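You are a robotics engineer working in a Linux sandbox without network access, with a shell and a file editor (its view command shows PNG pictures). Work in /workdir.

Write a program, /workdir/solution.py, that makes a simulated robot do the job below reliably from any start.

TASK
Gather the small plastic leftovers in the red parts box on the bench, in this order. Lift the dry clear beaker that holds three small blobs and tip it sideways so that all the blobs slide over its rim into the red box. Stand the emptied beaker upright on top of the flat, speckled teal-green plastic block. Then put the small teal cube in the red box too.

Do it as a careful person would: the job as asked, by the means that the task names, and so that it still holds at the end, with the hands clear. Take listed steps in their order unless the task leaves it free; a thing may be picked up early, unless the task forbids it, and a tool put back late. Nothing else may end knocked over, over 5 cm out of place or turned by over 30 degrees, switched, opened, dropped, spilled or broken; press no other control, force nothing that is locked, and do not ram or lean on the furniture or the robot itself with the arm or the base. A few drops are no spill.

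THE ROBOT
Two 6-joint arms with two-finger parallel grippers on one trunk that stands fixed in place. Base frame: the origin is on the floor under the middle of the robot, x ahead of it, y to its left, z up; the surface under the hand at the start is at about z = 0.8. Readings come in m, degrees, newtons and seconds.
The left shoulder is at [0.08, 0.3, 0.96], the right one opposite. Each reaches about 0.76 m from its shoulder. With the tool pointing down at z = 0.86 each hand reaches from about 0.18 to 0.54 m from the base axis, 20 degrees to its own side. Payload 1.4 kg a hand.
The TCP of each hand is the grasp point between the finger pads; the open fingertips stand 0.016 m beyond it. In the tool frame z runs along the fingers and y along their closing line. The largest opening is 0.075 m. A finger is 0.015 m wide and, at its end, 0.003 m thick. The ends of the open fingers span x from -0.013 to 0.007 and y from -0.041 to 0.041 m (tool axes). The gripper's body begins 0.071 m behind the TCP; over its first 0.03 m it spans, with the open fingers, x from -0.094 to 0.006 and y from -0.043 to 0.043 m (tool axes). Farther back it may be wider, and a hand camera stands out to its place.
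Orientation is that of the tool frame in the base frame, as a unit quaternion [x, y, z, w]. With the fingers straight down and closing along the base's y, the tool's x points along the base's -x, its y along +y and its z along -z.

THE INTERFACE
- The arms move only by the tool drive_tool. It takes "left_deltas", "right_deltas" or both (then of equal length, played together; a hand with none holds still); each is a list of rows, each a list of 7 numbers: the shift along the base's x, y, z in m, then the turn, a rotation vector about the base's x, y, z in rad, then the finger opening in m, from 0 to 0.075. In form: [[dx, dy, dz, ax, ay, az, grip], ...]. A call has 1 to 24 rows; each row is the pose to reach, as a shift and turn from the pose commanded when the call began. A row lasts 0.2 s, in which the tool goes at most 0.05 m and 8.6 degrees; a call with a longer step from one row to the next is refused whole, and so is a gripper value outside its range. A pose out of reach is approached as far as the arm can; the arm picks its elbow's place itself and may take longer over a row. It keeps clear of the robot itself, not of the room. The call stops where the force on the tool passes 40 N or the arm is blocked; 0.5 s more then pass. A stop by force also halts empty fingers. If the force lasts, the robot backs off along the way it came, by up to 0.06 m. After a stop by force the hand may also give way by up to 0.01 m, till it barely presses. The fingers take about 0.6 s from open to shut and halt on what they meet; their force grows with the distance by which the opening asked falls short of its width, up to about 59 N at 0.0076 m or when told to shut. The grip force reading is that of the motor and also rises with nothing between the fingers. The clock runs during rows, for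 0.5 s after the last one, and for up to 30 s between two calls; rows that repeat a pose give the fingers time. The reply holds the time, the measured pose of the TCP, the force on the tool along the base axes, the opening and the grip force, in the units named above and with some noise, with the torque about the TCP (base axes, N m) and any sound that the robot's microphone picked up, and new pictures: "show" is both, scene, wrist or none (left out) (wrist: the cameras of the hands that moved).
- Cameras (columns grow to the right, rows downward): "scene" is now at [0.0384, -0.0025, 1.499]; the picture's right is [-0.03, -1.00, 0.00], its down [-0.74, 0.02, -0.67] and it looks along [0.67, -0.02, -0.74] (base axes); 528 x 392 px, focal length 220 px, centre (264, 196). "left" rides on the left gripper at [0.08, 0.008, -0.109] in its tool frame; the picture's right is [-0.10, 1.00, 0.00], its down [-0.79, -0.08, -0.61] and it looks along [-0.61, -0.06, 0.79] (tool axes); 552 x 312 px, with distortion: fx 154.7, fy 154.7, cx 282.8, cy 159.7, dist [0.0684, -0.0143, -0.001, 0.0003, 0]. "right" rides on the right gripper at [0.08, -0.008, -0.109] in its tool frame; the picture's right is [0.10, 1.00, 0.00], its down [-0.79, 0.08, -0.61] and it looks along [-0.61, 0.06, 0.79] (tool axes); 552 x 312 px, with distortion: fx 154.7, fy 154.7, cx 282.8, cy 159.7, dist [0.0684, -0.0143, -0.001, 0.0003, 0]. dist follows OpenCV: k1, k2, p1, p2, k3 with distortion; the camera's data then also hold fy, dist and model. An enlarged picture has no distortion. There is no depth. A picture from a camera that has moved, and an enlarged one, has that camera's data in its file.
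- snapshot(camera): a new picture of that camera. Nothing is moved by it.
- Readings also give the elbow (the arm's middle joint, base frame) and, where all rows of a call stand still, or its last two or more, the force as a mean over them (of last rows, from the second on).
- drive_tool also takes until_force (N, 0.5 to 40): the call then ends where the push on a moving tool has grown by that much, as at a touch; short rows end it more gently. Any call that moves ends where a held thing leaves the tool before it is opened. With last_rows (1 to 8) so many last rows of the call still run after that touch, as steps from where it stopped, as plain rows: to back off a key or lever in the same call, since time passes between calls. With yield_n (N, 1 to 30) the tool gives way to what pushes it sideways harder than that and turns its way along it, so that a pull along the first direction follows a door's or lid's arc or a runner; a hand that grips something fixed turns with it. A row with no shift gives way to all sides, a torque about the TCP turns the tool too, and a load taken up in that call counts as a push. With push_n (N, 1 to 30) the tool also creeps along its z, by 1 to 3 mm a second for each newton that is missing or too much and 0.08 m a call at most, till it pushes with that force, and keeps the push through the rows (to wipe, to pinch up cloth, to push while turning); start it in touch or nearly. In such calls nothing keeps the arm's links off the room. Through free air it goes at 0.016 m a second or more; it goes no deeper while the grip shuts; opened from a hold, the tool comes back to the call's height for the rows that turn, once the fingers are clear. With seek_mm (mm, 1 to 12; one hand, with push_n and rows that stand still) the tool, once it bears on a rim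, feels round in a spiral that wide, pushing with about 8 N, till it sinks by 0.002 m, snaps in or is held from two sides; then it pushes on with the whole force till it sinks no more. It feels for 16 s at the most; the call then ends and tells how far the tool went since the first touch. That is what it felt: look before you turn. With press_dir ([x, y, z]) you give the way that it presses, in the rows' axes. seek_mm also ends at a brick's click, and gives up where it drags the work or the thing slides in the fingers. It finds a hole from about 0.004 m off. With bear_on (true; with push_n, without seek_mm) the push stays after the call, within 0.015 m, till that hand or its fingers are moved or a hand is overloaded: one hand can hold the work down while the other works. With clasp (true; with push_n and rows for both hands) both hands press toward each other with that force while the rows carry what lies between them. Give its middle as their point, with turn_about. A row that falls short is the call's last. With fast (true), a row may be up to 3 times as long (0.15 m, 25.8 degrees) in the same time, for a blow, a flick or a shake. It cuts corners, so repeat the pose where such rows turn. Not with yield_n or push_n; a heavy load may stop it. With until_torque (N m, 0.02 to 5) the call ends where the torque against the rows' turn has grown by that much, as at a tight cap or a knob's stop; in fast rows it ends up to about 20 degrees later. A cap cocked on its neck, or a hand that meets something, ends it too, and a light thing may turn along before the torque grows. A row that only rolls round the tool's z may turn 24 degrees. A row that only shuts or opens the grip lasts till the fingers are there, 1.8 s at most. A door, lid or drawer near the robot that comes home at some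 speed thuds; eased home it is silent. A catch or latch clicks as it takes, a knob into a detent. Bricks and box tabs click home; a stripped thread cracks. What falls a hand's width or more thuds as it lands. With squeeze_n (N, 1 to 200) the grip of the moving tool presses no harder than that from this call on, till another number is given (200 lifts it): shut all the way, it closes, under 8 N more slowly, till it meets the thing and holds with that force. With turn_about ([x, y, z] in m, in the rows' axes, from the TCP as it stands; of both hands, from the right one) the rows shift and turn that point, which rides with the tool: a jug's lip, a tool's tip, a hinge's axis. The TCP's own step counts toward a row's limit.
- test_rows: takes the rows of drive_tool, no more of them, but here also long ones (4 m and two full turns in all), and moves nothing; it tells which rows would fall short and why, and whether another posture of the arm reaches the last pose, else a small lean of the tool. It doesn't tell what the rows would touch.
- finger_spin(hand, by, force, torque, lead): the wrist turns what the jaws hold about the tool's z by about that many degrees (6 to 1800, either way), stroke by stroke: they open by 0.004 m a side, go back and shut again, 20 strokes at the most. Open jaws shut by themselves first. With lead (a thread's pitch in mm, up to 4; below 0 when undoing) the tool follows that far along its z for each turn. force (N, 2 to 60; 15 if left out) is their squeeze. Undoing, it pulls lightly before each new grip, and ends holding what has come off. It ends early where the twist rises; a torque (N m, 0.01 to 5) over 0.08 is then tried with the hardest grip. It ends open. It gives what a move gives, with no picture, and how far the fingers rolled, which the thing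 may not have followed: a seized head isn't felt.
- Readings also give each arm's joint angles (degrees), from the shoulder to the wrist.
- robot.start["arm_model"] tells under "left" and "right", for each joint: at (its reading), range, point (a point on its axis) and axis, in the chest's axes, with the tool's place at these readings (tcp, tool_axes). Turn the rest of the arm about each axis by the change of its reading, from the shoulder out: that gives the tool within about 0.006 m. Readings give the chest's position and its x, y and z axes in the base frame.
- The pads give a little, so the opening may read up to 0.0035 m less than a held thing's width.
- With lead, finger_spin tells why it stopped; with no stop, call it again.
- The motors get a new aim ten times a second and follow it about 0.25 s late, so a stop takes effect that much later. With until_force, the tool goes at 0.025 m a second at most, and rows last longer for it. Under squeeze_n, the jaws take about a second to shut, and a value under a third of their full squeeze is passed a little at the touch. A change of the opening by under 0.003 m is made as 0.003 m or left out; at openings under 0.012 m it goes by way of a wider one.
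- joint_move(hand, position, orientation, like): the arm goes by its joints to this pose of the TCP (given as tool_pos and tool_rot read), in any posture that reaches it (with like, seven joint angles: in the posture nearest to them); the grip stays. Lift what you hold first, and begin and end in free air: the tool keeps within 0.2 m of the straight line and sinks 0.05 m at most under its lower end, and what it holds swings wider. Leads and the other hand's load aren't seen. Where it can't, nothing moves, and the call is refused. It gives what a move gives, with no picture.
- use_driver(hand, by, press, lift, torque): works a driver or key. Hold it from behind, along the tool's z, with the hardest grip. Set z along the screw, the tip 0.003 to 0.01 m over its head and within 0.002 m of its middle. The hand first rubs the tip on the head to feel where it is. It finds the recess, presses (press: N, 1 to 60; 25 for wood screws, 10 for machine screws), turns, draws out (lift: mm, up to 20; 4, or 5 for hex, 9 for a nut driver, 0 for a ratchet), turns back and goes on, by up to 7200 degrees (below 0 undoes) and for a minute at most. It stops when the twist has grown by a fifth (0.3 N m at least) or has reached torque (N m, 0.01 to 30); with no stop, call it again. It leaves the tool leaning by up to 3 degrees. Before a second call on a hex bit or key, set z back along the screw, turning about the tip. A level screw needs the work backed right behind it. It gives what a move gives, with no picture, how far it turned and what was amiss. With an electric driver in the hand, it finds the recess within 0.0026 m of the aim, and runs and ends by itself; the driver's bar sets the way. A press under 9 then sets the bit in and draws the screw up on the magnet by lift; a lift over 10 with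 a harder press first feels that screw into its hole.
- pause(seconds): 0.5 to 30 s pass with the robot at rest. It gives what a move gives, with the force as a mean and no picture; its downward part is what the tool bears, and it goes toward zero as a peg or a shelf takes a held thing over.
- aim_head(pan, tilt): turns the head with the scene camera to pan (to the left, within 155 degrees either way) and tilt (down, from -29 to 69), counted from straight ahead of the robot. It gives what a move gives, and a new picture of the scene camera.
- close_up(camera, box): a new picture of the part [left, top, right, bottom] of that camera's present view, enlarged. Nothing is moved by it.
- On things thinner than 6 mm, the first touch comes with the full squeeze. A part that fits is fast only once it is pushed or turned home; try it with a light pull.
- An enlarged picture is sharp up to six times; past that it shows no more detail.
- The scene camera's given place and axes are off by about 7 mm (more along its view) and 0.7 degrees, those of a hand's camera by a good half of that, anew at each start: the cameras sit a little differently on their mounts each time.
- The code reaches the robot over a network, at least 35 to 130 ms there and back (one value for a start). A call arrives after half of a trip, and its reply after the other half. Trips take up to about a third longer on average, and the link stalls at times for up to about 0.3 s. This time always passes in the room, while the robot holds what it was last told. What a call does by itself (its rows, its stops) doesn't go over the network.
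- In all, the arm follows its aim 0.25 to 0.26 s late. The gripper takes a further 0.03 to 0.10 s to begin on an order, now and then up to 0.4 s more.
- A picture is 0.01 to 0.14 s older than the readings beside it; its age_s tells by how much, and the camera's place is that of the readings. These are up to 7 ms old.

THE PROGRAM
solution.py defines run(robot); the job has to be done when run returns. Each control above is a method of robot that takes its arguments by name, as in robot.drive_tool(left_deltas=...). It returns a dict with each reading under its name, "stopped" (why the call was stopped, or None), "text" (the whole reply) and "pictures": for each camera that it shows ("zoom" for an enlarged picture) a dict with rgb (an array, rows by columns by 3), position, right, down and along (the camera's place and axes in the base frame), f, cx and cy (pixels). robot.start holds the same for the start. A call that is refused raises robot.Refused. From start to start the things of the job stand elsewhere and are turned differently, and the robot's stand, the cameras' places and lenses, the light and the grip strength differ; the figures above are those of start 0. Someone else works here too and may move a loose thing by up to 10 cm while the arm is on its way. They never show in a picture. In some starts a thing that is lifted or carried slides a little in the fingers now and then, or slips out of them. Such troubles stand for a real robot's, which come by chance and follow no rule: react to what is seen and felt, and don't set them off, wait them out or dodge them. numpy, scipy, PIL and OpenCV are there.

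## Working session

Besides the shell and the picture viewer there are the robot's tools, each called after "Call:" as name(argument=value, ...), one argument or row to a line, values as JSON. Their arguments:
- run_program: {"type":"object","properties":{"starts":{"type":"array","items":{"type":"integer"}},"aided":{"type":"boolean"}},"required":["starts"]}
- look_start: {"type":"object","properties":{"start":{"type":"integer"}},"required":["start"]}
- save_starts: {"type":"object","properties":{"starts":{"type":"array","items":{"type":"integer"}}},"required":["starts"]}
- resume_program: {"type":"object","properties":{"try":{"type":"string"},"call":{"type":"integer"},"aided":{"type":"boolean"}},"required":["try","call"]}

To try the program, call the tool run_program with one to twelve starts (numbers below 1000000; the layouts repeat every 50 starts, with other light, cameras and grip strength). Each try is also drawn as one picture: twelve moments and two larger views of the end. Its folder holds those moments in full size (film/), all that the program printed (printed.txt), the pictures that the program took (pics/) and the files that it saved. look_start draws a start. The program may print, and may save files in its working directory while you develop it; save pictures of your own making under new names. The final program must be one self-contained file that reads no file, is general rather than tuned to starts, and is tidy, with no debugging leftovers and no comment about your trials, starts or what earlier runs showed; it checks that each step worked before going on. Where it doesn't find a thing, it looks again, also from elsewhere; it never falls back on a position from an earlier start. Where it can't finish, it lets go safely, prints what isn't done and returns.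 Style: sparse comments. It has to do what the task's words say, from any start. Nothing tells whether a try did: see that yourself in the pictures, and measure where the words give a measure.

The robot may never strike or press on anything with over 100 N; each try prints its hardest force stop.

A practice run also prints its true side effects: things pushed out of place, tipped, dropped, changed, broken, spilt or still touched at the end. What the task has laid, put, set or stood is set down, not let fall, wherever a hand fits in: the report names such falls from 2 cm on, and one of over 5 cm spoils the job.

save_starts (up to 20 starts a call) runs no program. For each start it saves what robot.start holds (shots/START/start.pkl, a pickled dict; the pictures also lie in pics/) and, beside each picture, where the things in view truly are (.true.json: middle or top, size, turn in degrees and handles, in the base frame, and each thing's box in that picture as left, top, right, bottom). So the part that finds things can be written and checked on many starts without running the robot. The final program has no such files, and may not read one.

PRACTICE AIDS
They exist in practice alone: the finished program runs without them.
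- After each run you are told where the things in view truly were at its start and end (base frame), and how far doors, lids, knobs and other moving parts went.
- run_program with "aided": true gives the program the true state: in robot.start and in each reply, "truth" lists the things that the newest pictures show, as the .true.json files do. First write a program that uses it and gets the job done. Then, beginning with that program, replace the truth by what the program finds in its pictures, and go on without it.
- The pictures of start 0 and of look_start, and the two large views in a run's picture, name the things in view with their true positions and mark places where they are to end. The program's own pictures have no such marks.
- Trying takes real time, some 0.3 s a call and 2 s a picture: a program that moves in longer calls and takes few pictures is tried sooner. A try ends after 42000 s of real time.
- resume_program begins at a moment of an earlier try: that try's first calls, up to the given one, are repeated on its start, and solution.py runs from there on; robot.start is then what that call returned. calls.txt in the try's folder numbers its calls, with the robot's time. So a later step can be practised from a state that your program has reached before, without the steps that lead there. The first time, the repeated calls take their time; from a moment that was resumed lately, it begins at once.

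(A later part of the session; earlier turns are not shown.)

```bash
cd /workdir && cat src/b_vision.py
```

```text
# ---------------------------------------------------------------- pictures

def sample(image, uv):
    at = np.nan_to_num(uv, nan=-9.0).astype(np.float32).reshape(-1, uv.shape[-2], 2) - 0.5
    out = cv2.remap(image, at, None, cv2.INTER_LINEAR, borderMode=cv2.BORDER_CONSTANT, borderValue=(np.nan,) * 4)
    return out.reshape(uv.shape[:-1] + image.shape[2:])


def grid(middle, half, step):
    """A level square of points; rows run along x and columns along y."""
    s = np.arange(-half, half + step / 2, step)
    return np.stack(np.broadcast_arrays(s[:, None], s[None], 0.0), -1) + middle


class View:
    """An undistorted picture with its colour maps; position and axes are corrected as the estimate improves."""

    def __init__(self, picture, camera, tool=None, gains=1.0):
        self.camera, self.tool = camera, tool
        self.f, self.centre = picture["f"], np.array([picture["cx"], picture["cy"]])
        self.position = np.array(picture["position"], float)
        self.axes = np.stack([picture[k] for k in ("right", "down", "along")], 1).astype(float)
        self.given = self.position, self.axes
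        rgb = (np.asarray(picture["rgb"]) * gains).astype(np.float32)
        if picture.get("dist") is not None:
            K = np.array([[self.f, 0, self.centre[0] - 0.5], [0, picture["fy"], self.centre[1] - 0.5], [0, 0, 1]])
            u, v = cv2.initUndistortRectifyMap(K, np.asarray(picture["dist"], float), None, K, rgb.shape[1::-1],
                                               cv2.CV_32FC1)
            rgb = sample(rgb, np.dstack([u, v]) + 0.5)
        self.rgb = rgb
        smooth = cv2.GaussianBlur(rgb, (0, 0), 0.7)
        self.chroma = smooth / (smooth.sum(-1, keepdims=True) + 12.0)
        r, g, b = cv2.split(self.chroma)
        teal = np.clip((np.minimum(g, b) - r + 0.02) / 0.2, 0, 1)
        self.score = {"box": np.clip((r - g - 0.08) / 0.34, 0, 1), "block": teal, "cube": teal,
                      "fingers": np.clip(1.4 - smooth.max(-1) / 116, 0, 1)}
        self.grey = np.log(smooth.mean(-1) + 8)
        self.wood = ((r - b > 0.08) & (r - g > 0.02) & (r - g < 0.14) & (smooth[..., 0] > 50)).astype(np.float32)

    def depth(self, points):
        return (points - self.position) @ self.axes[:, 2]

    def project(self, points):
        d = (points - self.position) @ self.axes
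        return self.centre + self.f * d[..., :2] / np.maximum(d[..., 2:], 1e-3)

    def on_plane(self, uv, z):
        ray = self.axes @ np.append((uv - self.centre) / self.f, 1.0)
        return self.position + ray * (z - self.position[2]) / min(ray[2], -1e-3)

    def at(self, image, points):
        return sample(image, self.project(points))

    def cover(self, points):
        """Mask of the pixels within the hull of these points."""
        mask = np.zeros(self.grey.shape, np.uint8)
        if self.depth(points).min() > 0.02:
            cv2.fillConvexPoly(mask, cv2.convexHull(self.project(points).astype(np.int32)), 1)
        return mask > 0

    def veil(self, mask):
        for image in (self.wood, self.score["box"], self.score["block"]):
            image[mask] = np.nan

    def dark_parts(self):
        dark = (self.score["fingers"] > 0.6) & (self.score["box"] < 0.2) & (self.score["block"] < 0.35)
        return cv2.dilate(cv2.erode(dark.astype(np.uint8), np.ones((7, 7), np.uint8)), np.ones((13, 13), np.uint8)) > 0

    def normals(self, points, tangents):
        t = self.project(points + 1e-4 * tangents) - self.project(points)
        return np.stack([t[:, 1], -t[:, 0]], 1) / (length(t)[:, None] + 1e-12)

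    def outline(self, name, pose):
        """Points on the thing's silhouette and the tangents there, in its own frame."""
        corners = SHAPE[name]
        rays = placed(corners, pose) - self.position
        ahead = rays.mean(0) / length(rays.mean(0))
        right = np.cross(ahead, self.axes[:, 1])
        flat = rays @ np.c_[right, np.cross(ahead, right)] / np.maximum(rays @ ahead, 1e-3)[:, None]
        hull = cv2.convexHull(flat.astype(np.float32), returnPoints=False)[:, 0]
        gap = max(4 * length(rays.mean(0)) / self.f, sum(SIZE[name][:2]) / 60)
        points, tangents = [np.zeros((0, 3))], [np.zeros((0, 3))]
        for start, end in zip(corners[hull], corners[np.roll(hull, -1)]):
            count = int(round(length(end - start) / gap))
            under_lip = abs(end[2] - start[2]) > 0.04
            if count and not under_lip:
                points.append(start + (np.arange(count)[:, None] + 0.5) / count * (end - start))
                tangents.append(np.tile(end - start, (count, 1)))
        return np.concatenate(points), np.concatenate(tangents)

    def edges(self, name, uv, normals, reach):
        """How far along each normal the thing's colour ends; nan where it shows no edge."""
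        s = np.arange(-reach - 2, reach + 2.01, 0.5)
        score = sample(self.score[name], uv[:, None] + s[:, None] * normals[:, None])
        fall = np.nan_to_num(score[:, :-4] - score[:, 4:])
        best = (fall * (1 - 0.4 * (s[2:-2] / (reach + 1)) ** 2)).argmax(1)
        offset = np.where(fall[np.arange(len(uv)), best] > 0.2, s[2:-2][best], np.nan)
        for _ in range(2):
            colours = sample(self.rgb, uv[:, None] + (offset[:, None] + np.arange(-3, 3.01, 0.5))[..., None]
                             * normals[:, None])
            colours = colours - colours[:, -2:].mean(1, keepdims=True)
            inner = colours[:, :2].mean(1, keepdims=True)
            share = (colours * inner).sum(-1) / ((inner ** 2).sum(-1) + 1e-3)
            shift = 0.5 * share[:, 1:-1].sum(1) - 2.75
            offset = np.where(np.abs(shift) < 2.5, offset + shift, np.nan)
        return offset

    def ridges(self, uv, normals, reach, width):
        """How far along each normal a thin dark line lies; nan where there is none."""
        side = int(round(4 * width))
        s = np.arange(-int(4 * reach) - side, int(4 * reach) + side + 1) / 4
        grey = sample(self.grey, uv[:, None] + s[:, None] * normals[:, None])
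        dip = np.nan_to_num(np.minimum(grey[:, :-2 * side], grey[:, 2 * side:]) - grey[:, side:-side])
        return np.where(dip.max(1) > 0.08, s[side:-side][dip.argmax(1)], np.nan)

    def dark_lines(self, points):
        grey = self.at(self.grey, points)
        filled = np.nan_to_num(grey, nan=0.0)
        return np.where(np.isnan(grey), 0, cv2.morphologyEx(filled, cv2.MORPH_BLACKHAT, np.ones((7, 7), np.uint8)))


def white_balance(picture):
    """Gains for red, green and blue that give the bench its usual colour."""
    view = View(picture, None)
    seen = view.at(view.chroma, grid([0.52, 0.0, BENCH], 0.25, 0.005) * [1, 2, 1]).reshape(-1, 3)
    seen = seen[(seen[:, 0] - seen[:, 2] > 0.05) & (seen[:, 0] - seen[:, 1] < 0.2) & (seen[:, 0] > seen[:, 1])]
    if len(seen) < 200:
        return np.ones(3)
    gains = np.array([0.395, 0.334, 0.242]) / np.median(seen, 0)
    return gains / gains.mean()


def reach_to(p):
    return min(length(p[:2] - shoulder(hand)[:2]) for hand in SIDE)


def within_reach(p):
    return p[0] > 0.15 and reach_to(p) < 0.78


def over(p, name, pose, margin=0.0):
    local = unplaced(np.array([p[0], p[1], BENCH]), pose)
    return bool(np.all(np.abs(local[:2]) < np.array(SIZE[name][:2]) / 2 + margin))


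def centroid(polygon):
    m = cv2.moments(polygon)
    return np.array([m["m10"], m["m01"]]) / max(m["m00"], 1e-6)


def find_solids(view, name):
    """Poses at which the thing's silhouette covers a patch of its colour; good fits in easy reach come first."""
    mask = (np.nan_to_num(view.score[name]) > 0.55).astype(np.uint8)
    mask = cv2.morphologyEx(mask, cv2.MORPH_OPEN, np.ones((3, 3), np.uint8))
    height, found = BENCH + SIZE[name][2] / 2, []
    for contour in cv2.findContours(mask, cv2.RETR_EXTERNAL, cv2.CHAIN_APPROX_SIMPLE)[0]:
        corners = (contour[:, 0, None] + [[0, 0], [0, 1], [1, 0], [1, 1]]).reshape(-1, 2)
        patch = cv2.convexHull(corners.astype(np.float32))
        middle = view.on_plane(centroid(patch), height)
        if cv2.contourArea(contour) < 25 or not within_reach(middle):
            continue
        fits = []
        for yaw in np.arange(0.0, 180.0, 5.0):
            pose = np.array([middle[0], middle[1], yaw])
            for _ in range(3):
                shape = cv2.convexHull(view.project(placed(SHAPE[name], pose)).astype(np.float32))
                pose[:2] += (middle - view.on_plane(centroid(shape), height))[:2]
            common = cv2.intersectConvexConvex(patch, shape)[0]
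            fits.append((common / (cv2.contourArea(patch) + cv2.contourArea(shape) - common), pose))
        found.append(max(fits, key=lambda fit: fit[0]))
    found.sort(key=lambda fit: 2 * max(reach_to(fit[1]) - 0.6, 0) - fit[0])
    return [pose for overlap, pose in found if overlap > 0.7]


def find_rims(view, middle, half, height):
    """Middles of the dark rings of the beaker's size at this height, with their strength, best first."""
    step = 0.001
    points = grid([middle[0], middle[1], height], half, step)
    dark = cv2.dilate(np.minimum(view.dark_lines(points), 0.45), np.ones((2, 2), np.uint8))
    ring = grid(np.zeros(3), 0.038, step)
    on_ring = np.abs(length(ring) - RIM_RADIUS) < step
    arcs = [on_ring & (azimuth(ring) % 360 // 30 == k) for k in range(12)]
    arcs = np.sort([cv2.filter2D(dark, -1, arc / arc.sum(), borderType=cv2.BORDER_CONSTANT) for arc in arcs], 0)
    strength = arcs[2:8].mean(0) - cv2.blur(dark, (51, 51))
    peaks = (strength == cv2.dilate(strength, np.ones((41, 41), np.uint8))) & (strength > 0.06)
    return sorted(zip(strength[peaks], points[peaks]), key=lambda rim: -rim[0])


def blob_area(view, foot):
    """Area in mm2 of small orange or dark spots on the bottom of a beaker that stands at foot."""
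    points = grid(foot + 0.006 * UP, 0.04, 0.0005)
    r, g, _ = cv2.split(np.nan_to_num(view.at(view.chroma, points)))
    spot = cv2.getStructuringElement(cv2.MORPH_ELLIPSE, (29, 29))
    orange = cv2.morphologyEx(r - g, cv2.MORPH_TOPHAT, spot) > 0.12
    dark = cv2.morphologyEx(np.nan_to_num(view.at(view.grey, points)), cv2.MORPH_BLACKHAT, spot) > 0.5
    inside = length((points - foot)[..., :2]) < 0.031
    return 0.25 * np.sum((orange | dark) & inside)


def spots(view):
    """How much each pixel stands out as part of a small light, dark or orange spot."""
    shape = cv2.getStructuringElement(cv2.MORPH_ELLIPSE, (int(0.14 * view.f) | 1,) * 2)
    grey, orange = np.nan_to_num(view.grey), 4 * np.nan_to_num(view.chroma[..., 0] - view.chroma[..., 1])
    blue = np.log(np.nan_to_num(view.rgb[..., 2]) + 8)
    return np.dstack([cv2.morphologyEx(image, cv2.MORPH_TOPHAT, shape) for image in (1.5 * blue, -grey, orange)])


def find_spout(view, rim):
    angles = np.arange(0.0, 360.0, 3.0)
    radii = np.arange(0.029, 0.0451, 0.0005)
    dark = view.dark_lines(rim + heading(angles)[:, None] * radii[:, None])
    dark = np.minimum(dark, 0.5)
    bulge = dark[:, (radii > 0.0368) & (radii < 0.0405)].mean(1) - 0.5 * dark[:, np.abs(radii - 0.034) < 0.001].mean(1)
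    near, wide = [sum(np.roll(bulge, k) for k in range(-n, n + 1)) / (2 * n + 1) for n in (2, 8)]
    return angles[np.argmax(near - wide)]
```

```bash
cd /workdir && cat src/c_belief.py src/d_plan.py
```

```text
# ---------------------------------------------------------------- estimation

JOINT_SD = [0.7, 1.7, 1.7, 2.7, 1.7, 2.7]
MOUNT_SD = [0.35] * 3 + [0.003] * 3
LOCAL_SD = [0.3] * 3 + [0.002] * 3
FOUND_SD = [0.02, 0.02, 10.0]
PRIOR_SD = {"scene": [0.5] * 3 + [0.006] * 3, "blur": [0.4], **{name: FOUND_SD for name in THINGS},
            **{f"{hand} {part}": sd for hand in SIDE
               for part, sd in (("joints", JOINT_SD), ("mount", MOUNT_SD), ("local", LOCAL_SD))}}


class Belief:
    """Gaussian estimate of the things' poses and of how far the cameras and hands are from their readings.

    A hand's error is a set of joint offsets plus a local remainder that fades as the arm moves on.
    """

    def __init__(self):
        ends = np.cumsum([len(sd) for sd in PRIOR_SD.values()])
        self.index = {key: np.arange(end - len(sd), end) for (key, sd), end in zip(PRIOR_SD.items(), ends)}
        self.x = np.zeros(ends[-1])
        self.P = np.diag(np.concatenate(list(PRIOR_SD.values())) ** 2)
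        self.posture = {}
        self.beaker_base = 0.0

    def __getitem__(self, key):
        return self.x[self.index[key]]

    def foot(self, name):
        return placed((name == "beaker") * self.beaker_base * UP, self[name])

    def fade(self, key, kept):
        i = self.index[key]
        self.x[i] *= kept
        self.P[i] *= kept
        self.P[:, i] *= kept
        self.P[i, i] += (1 - kept ** 2) * np.square(PRIOR_SD[key])

    def restart(self, key, value):
        self.fade(key, 0.0)
        self.x[self.index[key]] = value

    def loosen(self, name, sd):
        i = self.index[name]
        self.P[i, i] += np.square([sd, sd, 300 * sd])

    def true_pose(self, hand, p, R):
        local = self[hand + " local"]
        p, R = forward(hand, joints(hand, p, R) + self[hand + " joints"])
        return p + local[3:], turn(local[:3]) @ R

    def read_joints(self, hand, p, R):
        local = self[hand + " local"]
        return joints(hand, p - local[3:], turn(-local[:3]) @ R) - self[hand + " joints"]

    def aim(self, view):
        """Corrects the view's camera; returns the true pose of its hand."""
        position, axes = view.given
        if view.camera == "scene":
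            view.position, view.axes = position + self["scene"][3:], turn(self["scene"][:3]) @ axes
            return None
        (p0, R0), mount = view.tool, self[view.camera + " mount"]
        p, R = self.true_pose(view.camera, p0, R0)
        view.position, view.axes = p + R @ (R0.T @ (position - p0) + mount[3:]), R @ turn(mount[:3]) @ R0.T @ axes
        return p, R

    def pixels(self, view, marks):
        tool = self.aim(view)
        return np.concatenate([view.project(tool[0] + points @ tool[1].T if name == "fingers"
                                            else placed(points, self[name])) for name, points, *_ in marks])

    def jacobian(self, view, marks):
        camera = ["scene"] if view.camera == "scene" else [f"{view.camera} {k}" for k in ("joints", "mount", "local")]
        uv = self.pixels(view, marks)
        J = np.zeros(uv.shape + self.x.shape)
        for key in camera + [mark[0] for mark in marks if mark[0] in THINGS]:
            for i, sd in zip(self.index[key], PRIOR_SD[key]):
                self.x[i] += 1e-3 * sd
                J[..., i] = (self.pixels(view, marks) - uv) / (1e-3 * sd)
                self.x[i] -= 1e-3 * sd
        self.aim(view)
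        return uv, J

    def marks(self, view, names):
        """For each thing in the picture: its name, points on its contours, their normals, and pixels per metre."""
        tool, marks = self.aim(view), []
        for name in names:
            if name == "fingers":
                t = np.linspace(0.12, 0.92, 7)[:, None, None]
                points = (FINGER_EDGES[:, 0] * (1 - t) + FINGER_EDGES[:, 1] * t).reshape(-1, 3)
                tangents = np.tile(FINGER_EDGES[:, 1] - FINGER_EDGES[:, 0], (len(t), 1))
                points, tangents = np.r_[points, points * [1, -1, 1]], np.r_[tangents, tangents * [-1, 1, -1]]
                origin, R = tool
            else:
                origin, R = placed(np.zeros(3), self[name]), turn(self[name][2] * UP)
                if name == "beaker":
                    radial = heading(np.arange(25.0, 336.0, 7.5))
                    points, tangents = RIM_RADIUS * radial + (self.beaker_base + RIM) * UP, np.cross(UP, radial)
                    if view.position[2] - BENCH - RIM < 0.4 * length((view.position - origin)[:2]):
                        continue
                else:
                    points, tangents = view.outline(name, self[name])
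            world = origin + points @ R.T
            image = view.score.get(name, view.grey)
            shown = np.isfinite(view.at(image, world)) & (view.depth(world) > 0.03) if len(world) else []
            if np.sum(shown) >= 4:
                marks.append((name, points[shown], view.normals(world[shown], tangents[shown] @ R.T),
                              view.f / np.median(view.depth(world[shown]))))
        return marks

    def offsets(self, view, mark, reach):
        name, _, normals, scale = mark
        uv = self.pixels(view, [mark])
        if name == "beaker":
            return view.ridges(uv, normals, reach, 1.2 + 0.001 * scale)
        return view.edges(name, uv, normals, reach)

    def search(self, view, names):
        """Moves the estimate to the sample of its own spread that lays the silhouettes best on their colours."""
        marks = self.marks(view, [name for name in names if name in SHAPE])
        if not marks:
            return
        uv, J = self.jacobian(view, marks)
        L = np.linalg.cholesky(self.P)
        basis, size, ways = np.linalg.svd((J @ L).reshape(-1, len(L)), full_matrices=False)
        if size[0] < 2 * np.sqrt(len(uv)):
            return
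        ends = np.cumsum([0] + [len(mark[1]) for mark in marks])
        rng, mean, spread = np.random.default_rng(0), np.zeros(6), 1.5 * np.eye(6)
        for blur in (4.0, 3.0, 2.0, 1.5):
            z = rng.multivariate_normal(mean, spread, 2000)
            moved = uv + (z @ (basis[:, :6] * size[:6]).T).reshape(len(z), -1, 2)
            gain = -0.3 * (z ** 2).sum(1)
            for (name, _, normals, _), a, b in zip(marks, ends, ends[1:]):
                score = cv2.GaussianBlur(view.score[name], (0, 0), blur)
                inner, outer = [sample(score, moved[:, a:b] + k * blur * normals) for k in (-1.5, 1.5)]
                gain += np.nansum(inner - outer, 1)
            best = z[np.argsort(-gain)[:40]]
            mean, spread = best.mean(0), 1.5 * np.cov(best.T)
        self.x = self.x + L @ (mean @ ways[:6])

    def absorb(self, view, names):
        """Updates the estimate with the contours of these things in the view."""
        self.fade("blur", 0.0)
        if view.camera != "scene":
            q = joints(view.camera, *view.tool)
            self.fade(view.camera + " local", np.exp(-0.05 - length(q - self.posture.get(view.camera, q)) / 60))
            self.posture[view.camera] = q
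        prior, prior_weight = self.x.copy(), np.linalg.inv(self.P)
        self.search(view, names)
        weight = prior_weight
        for reach in (10, 7, 5, 4, 3, 2, 2):
            marks = [mark for mark in self.marks(view, names) if mark[0] != "beaker" or reach <= 5]
            if not marks:
                continue
            uv, J = self.jacobian(view, marks)
            J = np.einsum("pk,pkn->pn", np.concatenate([mark[2] for mark in marks]), J)
            blur = np.concatenate([np.full(len(mark[1]), mark[0] != "beaker") for mark in marks])
            J[:, self.index["blur"][0]] = blur
            offsets = [self.offsets(view, mark, reach) for mark in marks]
            sd = np.concatenate([np.full(len(o), np.hypot(0.3, 0.0003 * mark[3])) for o, mark in zip(offsets, marks)])
            share = np.concatenate([np.isfinite(o) / (1 + np.isfinite(o).sum() / 25) for o in offsets])
            miss, step = np.nan_to_num(np.concatenate(offsets)) - blur * self["blur"], np.zeros(len(prior))
            for tolerance in np.linspace(reach / 2, reach / 6, 4):
                w = share / sd ** 2 / (1 + ((miss - J @ step) / np.maximum(1.5 * sd, tolerance)) ** 2)
                weight = prior_weight + (J.T * w) @ J
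                step = np.linalg.solve(weight, J.T @ (w * miss) - prior_weight @ (self.x - prior))
            self.x = self.x + step
        P = np.linalg.inv(weight)
        self.P = (P + P.T) / 2
        self.aim(view)

    def agreement(self, view, names):
        """For each thing in view: the share of its contour that is confirmed, and the share that shows bare bench."""
        shares = {}
        for mark in self.marks(view, names):
            name, points, normals, scale = mark
            confirmed = np.abs(self.offsets(view, mark, 3)) < 1.0 + 0.0008 * scale
            inner = self.pixels(view, [mark]) - (2 + 0.002 * scale) * normals
            bare = sample(view.wood, inner) > 0.5 if name in SHAPE else np.zeros(1)
            shares[name] = confirmed.mean(), bare.mean(), len(points)
        return shares


# ---------------------------------------------------------------- planning

CELL = 0.0025
MAP = grid([0.5, 0.0, BENCH], 0.6, CELL)
LEVELS = (0.012, 0.025, 0.038, 0.06, 0.095, 0.12)
INNER = np.array([0.064, 0.089])
GRIP_AT = np.array([-0.002, 0.0, 0.066])
TIP_ANGLES = (120.0, 128.0, 136.0)
UNFIT = 1000
CAMERA_AT, CAMERA_TILT = np.array([0.08, 0.0, -0.109]), 37.6
CUBE_AT, CUBE_OPENING, RELEASE_OPENING = 0.006, 0.055, 0.04


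def gripper_spheres(opening):
    """Rows of x, y, z and radius in the tool frame that cover the fingers, the body and the camera."""
    spheres = [[0.088, 0, -0.118, 0.02], [0.055, 0, -0.138, 0.018], [0.02, 0, -0.148, 0.018],
               [-0.044, 0, -0.125, 0.038], [-0.044, 0, -0.166, 0.038]]
    for s in (-1, 1):
        spheres += [[x, s * 0.022, -0.088, 0.024] for x in (-0.016, -0.072)]
        for z, flare, count in ((0.013, 0.001, 2), (0.0, 0.003, 2), (-0.015, 0.006, 3), (-0.032, 0.013, 3),
                                (-0.05, 0.021, 4), (-0.068, 0.034, 4)):
            spheres += [[x, s * (opening / 2 + flare), z, 0.003] for x in np.linspace(0.004, 0.95 * z - 0.024, count)]
    return np.array(spheres)


def in_hand(points, pitch):
    """Points of the held beaker in the tool frame."""
    return (points - GRIP_AT) @ tool_frame(0.0, pitch)


def beaker_spheres(pitch):
    points = in_hand(cylinder(RADIUS - 0.002, (0.003, 0.048, 0.092)), pitch)
    return np.c_[points, np.full(len(points), 0.003)]


def footprint(pose, size, margin=0.0):
    return np.all(np.abs(unplaced(MAP, pose)[..., :2]) < np.asarray(size[:2]) / 2 + margin, -1)


class Room:
    """Distances to the bench and to a map of the heights that stand on it."""

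    def __init__(self, heights):
        self.fields = [(top, CELL * cv2.distanceTransform((heights <= low + 1e-6).astype(np.uint8), cv2.DIST_L2, 5))
                       for low, top in zip((0.004,) + LEVELS, LEVELS) if heights.max() > low + 1e-6]

    def distance(self, points, bench=True):
        cell = np.clip(np.rint((points[..., :2] - MAP[0, 0, :2]) / CELL).astype(int), 0, len(MAP) - 1)
        height = points[..., 2] - BENCH
        nearest = np.where(bench, height, 1.0)
        for top, field in self.fields:
            nearest = np.minimum(nearest, np.hypot(field[cell[..., 0], cell[..., 1]], np.maximum(height - top, 0)))
        return nearest

    def clearance(self, hand, p, R, spheres, bench=True):
        points = p[..., None, :] + spheres[:, :3] @ np.swapaxes(R, -1, -2)
        arm = np.array([[0, 1, 0], [0, 0.5, 0.5], [0.25, 0.75, 0], [0.5, 0.5, 0]]) @ links(hand, joints(hand, p, R))
        gaps = self.distance(points, bench | (spheres[:, 3] > 0.01)) - spheres[:, 3]
        return np.minimum(gaps.min(-1), self.distance(arm).min(-1) - 0.045)


def shortfall(value, least, good):
    """Cost of a margin: nothing above good, 4 at least, and prohibitive below it."""
    return 4 * (np.maximum(good - value, 0) / (good - least)) ** 2 + UNFIT * (value < least)


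def strain(belief, hand, p, R):
    q = belief.read_joints(hand, p, R)
    room = np.minimum(q - JOINT_LO, JOINT_HI - q)
    return (shortfall(room[..., :5].min(-1), 3, 12) + shortfall(room[..., 5], 1.5, 3)
            + shortfall(np.minimum(q[..., 2], joints(hand, p, R)[..., 2]), 30, 60))


def cheapest(cost, extra, count=400):
    """Index and cost of the best candidate; extra prices only the most promising ones."""
    order = np.argsort(cost)[:count]
    total = cost[order] + extra(order)
    return order[total.argmin()], total.min()


def stand_off(p, yaw):
    return p - 0.062 * heading(yaw) + 0.028 * UP


def plan_grasp(belief, room, hand, pitch, foot, spout=None):
    """Cost and yaw of the hand that closes round a beaker at foot, or sets it down there."""
    yaw = azimuth(foot - shoulder(hand)) + np.arange(-80.0, 81.0, 4.0)
    p = foot + apply(turn(np.outer(yaw, UP)), GRIP_AT)
    path = np.stack([p, (p + stand_off(p, yaw)) / 2, stand_off(p, yaw), stand_off(p, yaw) + 0.06 * UP])
    R = np.broadcast_to(tool_frame(yaw, pitch), path.shape + (3,))
    cost = strain(belief, hand, path, R).max(0) + ((yaw - yaw.mean()) / 40) ** 2
    cost += shortfall(room.clearance(hand, path, R, gripper_spheres(OPEN)).min(0), 0.007, 0.025)
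    if spout is not None:
        cost += shortfall(np.abs((spout - yaw) % 180 - 90), 22, 38)
    return cost.min(), yaw[cost.argmin()]


def tipped(lip, yaw, way, pitch, angle):
    """Tool pose that holds the beaker tipped by angle toward way (counted from the fingers' yaw) over the lip.

    While the beaker is nearer upright, it is held higher and farther back.
    """
    angle = np.asarray(angle, float)[..., None]
    beaker = turn(np.multiply.outer(yaw, UP)) @ turn(angle * heading(way + 90))
    lip = lip + np.maximum(88 - angle, 0) / 33 * (0.045 * UP - 0.02 * heading(yaw))
    return lip + apply(beaker, GRIP_AT - RADIUS * heading(way) - RIM * UP), beaker @ tool_frame(0.0, pitch)


def plan_pour(belief, room, hand, pitch, angle):
    """Cost, lip point, yaw and way of a pour that lands well inside the box and passes clear of the lower finger."""
    box = belief["box"]
    radial = azimuth(np.append(box[:2], 0) - shoulder(hand))
    ahead = np.arange(-10.0, 51.0, 10.0)
    x, y, z, yaw, way = combinations(np.linspace(-0.04, 0.04, 5), np.linspace(-0.06, 0.06, 7),
                                     np.arange(0.085, 0.16, 0.018), radial + np.arange(-90, 91, 10),
                                     np.r_[90 - ahead, ahead - 90])
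    flight = 0.055 * heading(yaw + way - box[2])[:, :2]
    margin = (INNER - np.maximum(np.abs(np.c_[x, y]), np.abs(np.c_[x, y] + flight))).min(1)
    keep = margin > 0.012
    lip, yaw, way, z = placed(np.c_[x, y, z][keep], box), yaw[keep], way[keep], z[keep]
    cost = shortfall(margin[keep], 0.012, 0.045) + ((z - 0.085) / 0.04) ** 2 + 3 * ((np.abs(way) - 50) / 40) ** 2
    p, R = map(np.stack, zip(*[tipped(lip, yaw, way, pitch, a) for a in (35, 62, 88, angle)]))
    cost += strain(belief, hand, p, R).max(0)
    spheres = np.r_[gripper_spheres(OPEN), beaker_spheres(pitch)]
    i, cost = cheapest(cost, lambda i: shortfall(room.clearance(hand, p[:, i], R[:, i], spheres).min(0), 0.012, 0.028),
                       1500)
    return cost, lip[i], yaw[i], way[i]


def plan_look(belief, room, hand, target, yaw, pitch, distance, spheres, aside=0):
    """A pose near this yaw and pitch whose camera sees the target from about that far, past the fingers."""
    dyaw, dpitch, far, below, aside = combinations(np.arange(-60, 61, 15), np.arange(-24, 25, 8),
                                                   distance * np.array([1.0, 1.15, 1.3, 1.5, 1.8]), [14, 22, 30],
                                                   np.unique([-aside, aside]))
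    R = tool_frame(yaw + dyaw, pitch + dpitch)
    sight = tool_frame(yaw + dyaw + aside, pitch + dpitch - CAMERA_TILT + below)[..., 2]
    p = target - far[:, None] * sight - R @ CAMERA_AT
    cost = (dyaw / 25) ** 2 + (dpitch / 12) ** 2 + 8 * (far / distance - 1) ** 2 + ((below - 24) / 10) ** 2
    lowest = (p[:, None] + spheres[:, :3] @ np.swapaxes(R, 1, 2))[..., 2].min(1) - BENCH
    cost += strain(belief, hand, p, R) + shortfall(lowest, 0.075, 0.125)
    i = np.argmin(cost + shortfall(room.clearance(hand, p, R, spheres), 0.025, 0.045))
    return p[i], R[i]


def plan_pick(belief, room, hand):
    """Cost and pose of the hand that closes on two faces of the cube."""
    cube = belief["cube"]
    yaw, pitch = combinations(cube[2] + np.arange(0, 360, 90), np.arange(50, 101, 5))
    R = tool_frame(yaw, pitch)
    p = placed(0.0125 * UP, cube) - CUBE_AT * R[..., 2]
    p[:, 2] = np.maximum(p[:, 2], BENCH + 0.021)
    path, R = np.stack([p, p + 0.03 * UP, p + 0.07 * UP]), np.stack([R] * 3)
    spheres = gripper_spheres(CUBE_OPENING)
    clear = room.clearance(hand, path, R, spheres, bench=False).min(0)
    cost = strain(belief, hand, path, R).max(0) + shortfall(clear, 0.004, 0.02) + ((pitch - 75) / 25) ** 2
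    cost += (belief.read_joints(hand, p, R[0])[:, 5] / 90) ** 2
    return cost.min(), p[cost.argmin()], R[0, cost.argmin()]


def plan_stow(belief, room, hand, cube):
    """Cost and pose of the hand that sets the cube (its corners in the tool frame) on a free part of the floor."""
    box = belief["box"]
    radial = azimuth(np.append(box[:2], 0) - shoulder(hand))
    x, y, lift, yaw, pitch = combinations(np.linspace(-0.045, 0.045, 10), np.linspace(-0.07, 0.07, 15), [0, 0.02],
                                          radial + np.arange(-75, 76, 15), np.arange(35, 91, 11))
    R = tool_frame(yaw, pitch)
    corners = cube @ np.swapaxes(R, 1, 2)
    p = placed(np.c_[x, y, BOX_FLOOR + lift - corners[..., 2].min(1)], box) - corners.mean(1) * [1, 1, 0]
    beside = room.distance(placed(np.c_[x, y, BOX_FLOOR + lift + 0.008], box), bench=False) - 0.016
    cost = shortfall(beside, 0.002, 0.014) + 600 * lift + ((pitch - 75) / 40) ** 2
    path, R = np.stack([p, p + 0.035 * UP, p + 0.085 * UP]), np.stack([R] * 3)
    cost += strain(belief, hand, path, R).max(0)
    spheres = gripper_spheres(RELEASE_OPENING)
    i, cost = cheapest(cost, lambda i: shortfall(room.clearance(hand, path[:, i], R[:, i], spheres, bench=False).min(0),
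                                                 0.003, 0.016), 3000)
    return cost, p[i], R[0, i]
```

```bash
cd /workdir && cat src/e_arm.py
```

```text
# ---------------------------------------------------------------- motion

PARKED = np.array([-25.0, -10.0, 95.0, 65.0, 90.0, 0.0])
ROW_SHIFT, ROW_TURN, ROW_JOINTS = 0.04, 7.0, np.array([5.0, 4.0, 4.5, 7.0, 7.0, 7.0])
FRICTION = np.array([0.12, 0.7, 0.45, 0.38, 0.26, 0.18])


class Setback(Exception):
    """A step did not work out; the job goes on from a fresh survey."""


class Arm:
    """Moves one hand to true poses. Every move starts from the measured pose."""

    def __init__(self, job, hand):
        self.job, self.belief, self.hand = job, job.belief, hand
        self.grip = OPEN
        self.command, self.sag = self.posture(), np.zeros(6)

    def reading(self, key):
        return self.job.readings[f"{self.hand}_{key}"]

    def read_pose(self):
        return np.array(self.reading("tool_pos"), float), Rotation.from_quat(self.reading("tool_rot")).as_matrix()

    def posture(self):
        return joints(self.hand, *self.read_pose())

    def pose(self):
        return self.belief.true_pose(self.hand, *self.read_pose())

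    def send(self, rows, goal, **options):
        reply = self.job.robot.drive_tool(**{self.hand + "_deltas": rows}, **options)
        self.job.readings.update(reply)
        self.command = goal
        if reply["stopped"] or np.abs(goal - self.posture()).max() > 7:
            self.command = self.posture()
            raise Setback(f"the {self.hand} arm did not finish its move ({reply['stopped'] or 'it fell short'})")

    def commands(self, path):
        """Joint commands that lead each joint by its friction, so that the readings follow the path."""
        leads = [self.command - path[0]]
        self.sag = np.clip(self.sag, leads[0] - FRICTION, leads[0] + FRICTION)
        for step in np.diff(path, axis=0):
            leads.append(np.clip(leads[-1] + 7 * step, self.sag - FRICTION, self.sag + FRICTION))
        return path + leads

    def play(self, path, pace=1.0, rest=1):
        """Runs through a dense list of joint readings."""
        path = self.commands(np.r_[[self.posture()], np.clip(path, JOINT_LO + [1, 1, 10, 1, 1, 0], JOINT_HI)])
        p, R = forward(self.hand, path)
        steps = np.max([length(np.diff(p, axis=0)) / ROW_SHIFT, length(turn_between(R[:-1], R[1:])) / ROW_TURN,
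                        np.abs(np.diff(path, axis=0) / ROW_JOINTS).max(1)], 0)
        clock = np.r_[0, np.cumsum(steps + 1e-9)] / pace
        ticks = np.r_[np.linspace(0, clock[-1], int(np.ceil(clock[-1])) + 1), [clock[-1]] * rest]
        path = np.stack([np.interp(ticks, clock, joint) for joint in path.T], 1)
        p, R = forward(self.hand, path)
        for first in range(0, len(p) - 1, 24):
            part = slice(first + 1, first + 25)
            rows = np.c_[p[part] - p[first], np.radians(turn_between(R[first], R[part]))]
            self.send([[*row, self.grip] for row in rows.tolist()], path[part][-1])

    def follow(self, p, R, **options):
        self.play(self.belief.read_joints(self.hand, p, R), **options)

    def line(self, p, R=None, **options):
        p0, R0 = self.pose()
        t = np.linspace(0, 1, 41)[1:, None]
        self.follow(p0 + t * (p - p0), turn(t * turn_between(R0, R0 if R is None else R)) @ R0, **options)

    def settle(self, p, R, tolerance):
        """Takes up what the soft joints lag; the tolerance is ahead, sideways and upward of the fingers."""
        side = R[:, 1] * [1, 1, 0] / length(R[:2, 1])
        for _ in range(3):
            now, turned = self.pose()
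            miss = np.abs(np.stack([np.cross(side, UP), side, UP]) @ (p - now))
            if np.all(miss < tolerance) and length(turn_between(turned, R)) < 1.5:
                return
            self.line(p, R, pace=0.3, rest=2)
        if length(self.pose()[0] - p) > 0.012:
            raise Setback(f"the {self.hand} hand does not get to its place")

    def swing(self, goal, room, spheres, **options):
        """Goes to these joint readings, arching over what stands in the way."""
        t = np.linspace(0, 1, 61)[:, None]
        straight = self.posture() * (1 - t) + goal * t
        arch = np.minimum(1, 5 * np.minimum(t, 1 - t)) * [0, -1, 0, 1, 0, 0]
        paths = np.clip(straight + np.array([0, 4, 8, 14, 20, 28])[:, None, None] * arch, JOINT_LO, JOINT_HI)
        clear = room.clearance(self.hand, *self.belief.true_pose(self.hand, *forward(self.hand, paths)), spheres)
        needed = np.minimum(0.04, np.minimum(clear[0, 0] + 0.15 * t, clear[0, -1] + 0.15 * (1 - t)) - 0.004)[:, 0]
        self.play(paths[np.argmax(np.minimum(clear - needed, 0).min(1)), 1:], **options)

    def travel(self, p, R, room, spheres, **options):
        self.swing(self.belief.read_joints(self.hand, p, R), room, spheres, **options)

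    def rise(self, height):
        """Lifts the hand to this height, drawing it in where the reach asks for that."""
        p, R = self.pose()
        if p[2] < height:
            back = np.arange(0, 0.1, 0.01)
            goals = p + (height - p[2]) * UP - back[:, None] * heading(azimuth(p - shoulder(self.hand)))
            cost = strain(self.belief, self.hand, goals, np.broadcast_to(R, (len(back), 3, 3))) + 100 * back
            self.line(goals[cost.argmin()], pace=0.6)

    def lower(self, p, R, step=0.005):
        """Goes down over p in short steps until the hand stays behind because its load is borne."""
        while (height := self.pose()[0][2]) > p[2] - 0.02:
            self.line(np.append(p[:2], height - step), R, pace=0.1, rest=2)
            if height - self.pose()[0][2] < 0.35 * step:
                return
        raise Setback(f"the {self.hand} hand finds nothing to set its load on")

    def set_grip(self, opening, **options):
        self.grip = opening
        self.send([[0.0] * 6 + [opening]] * 5, self.command, **options)
        self.sag = np.zeros(6)
```

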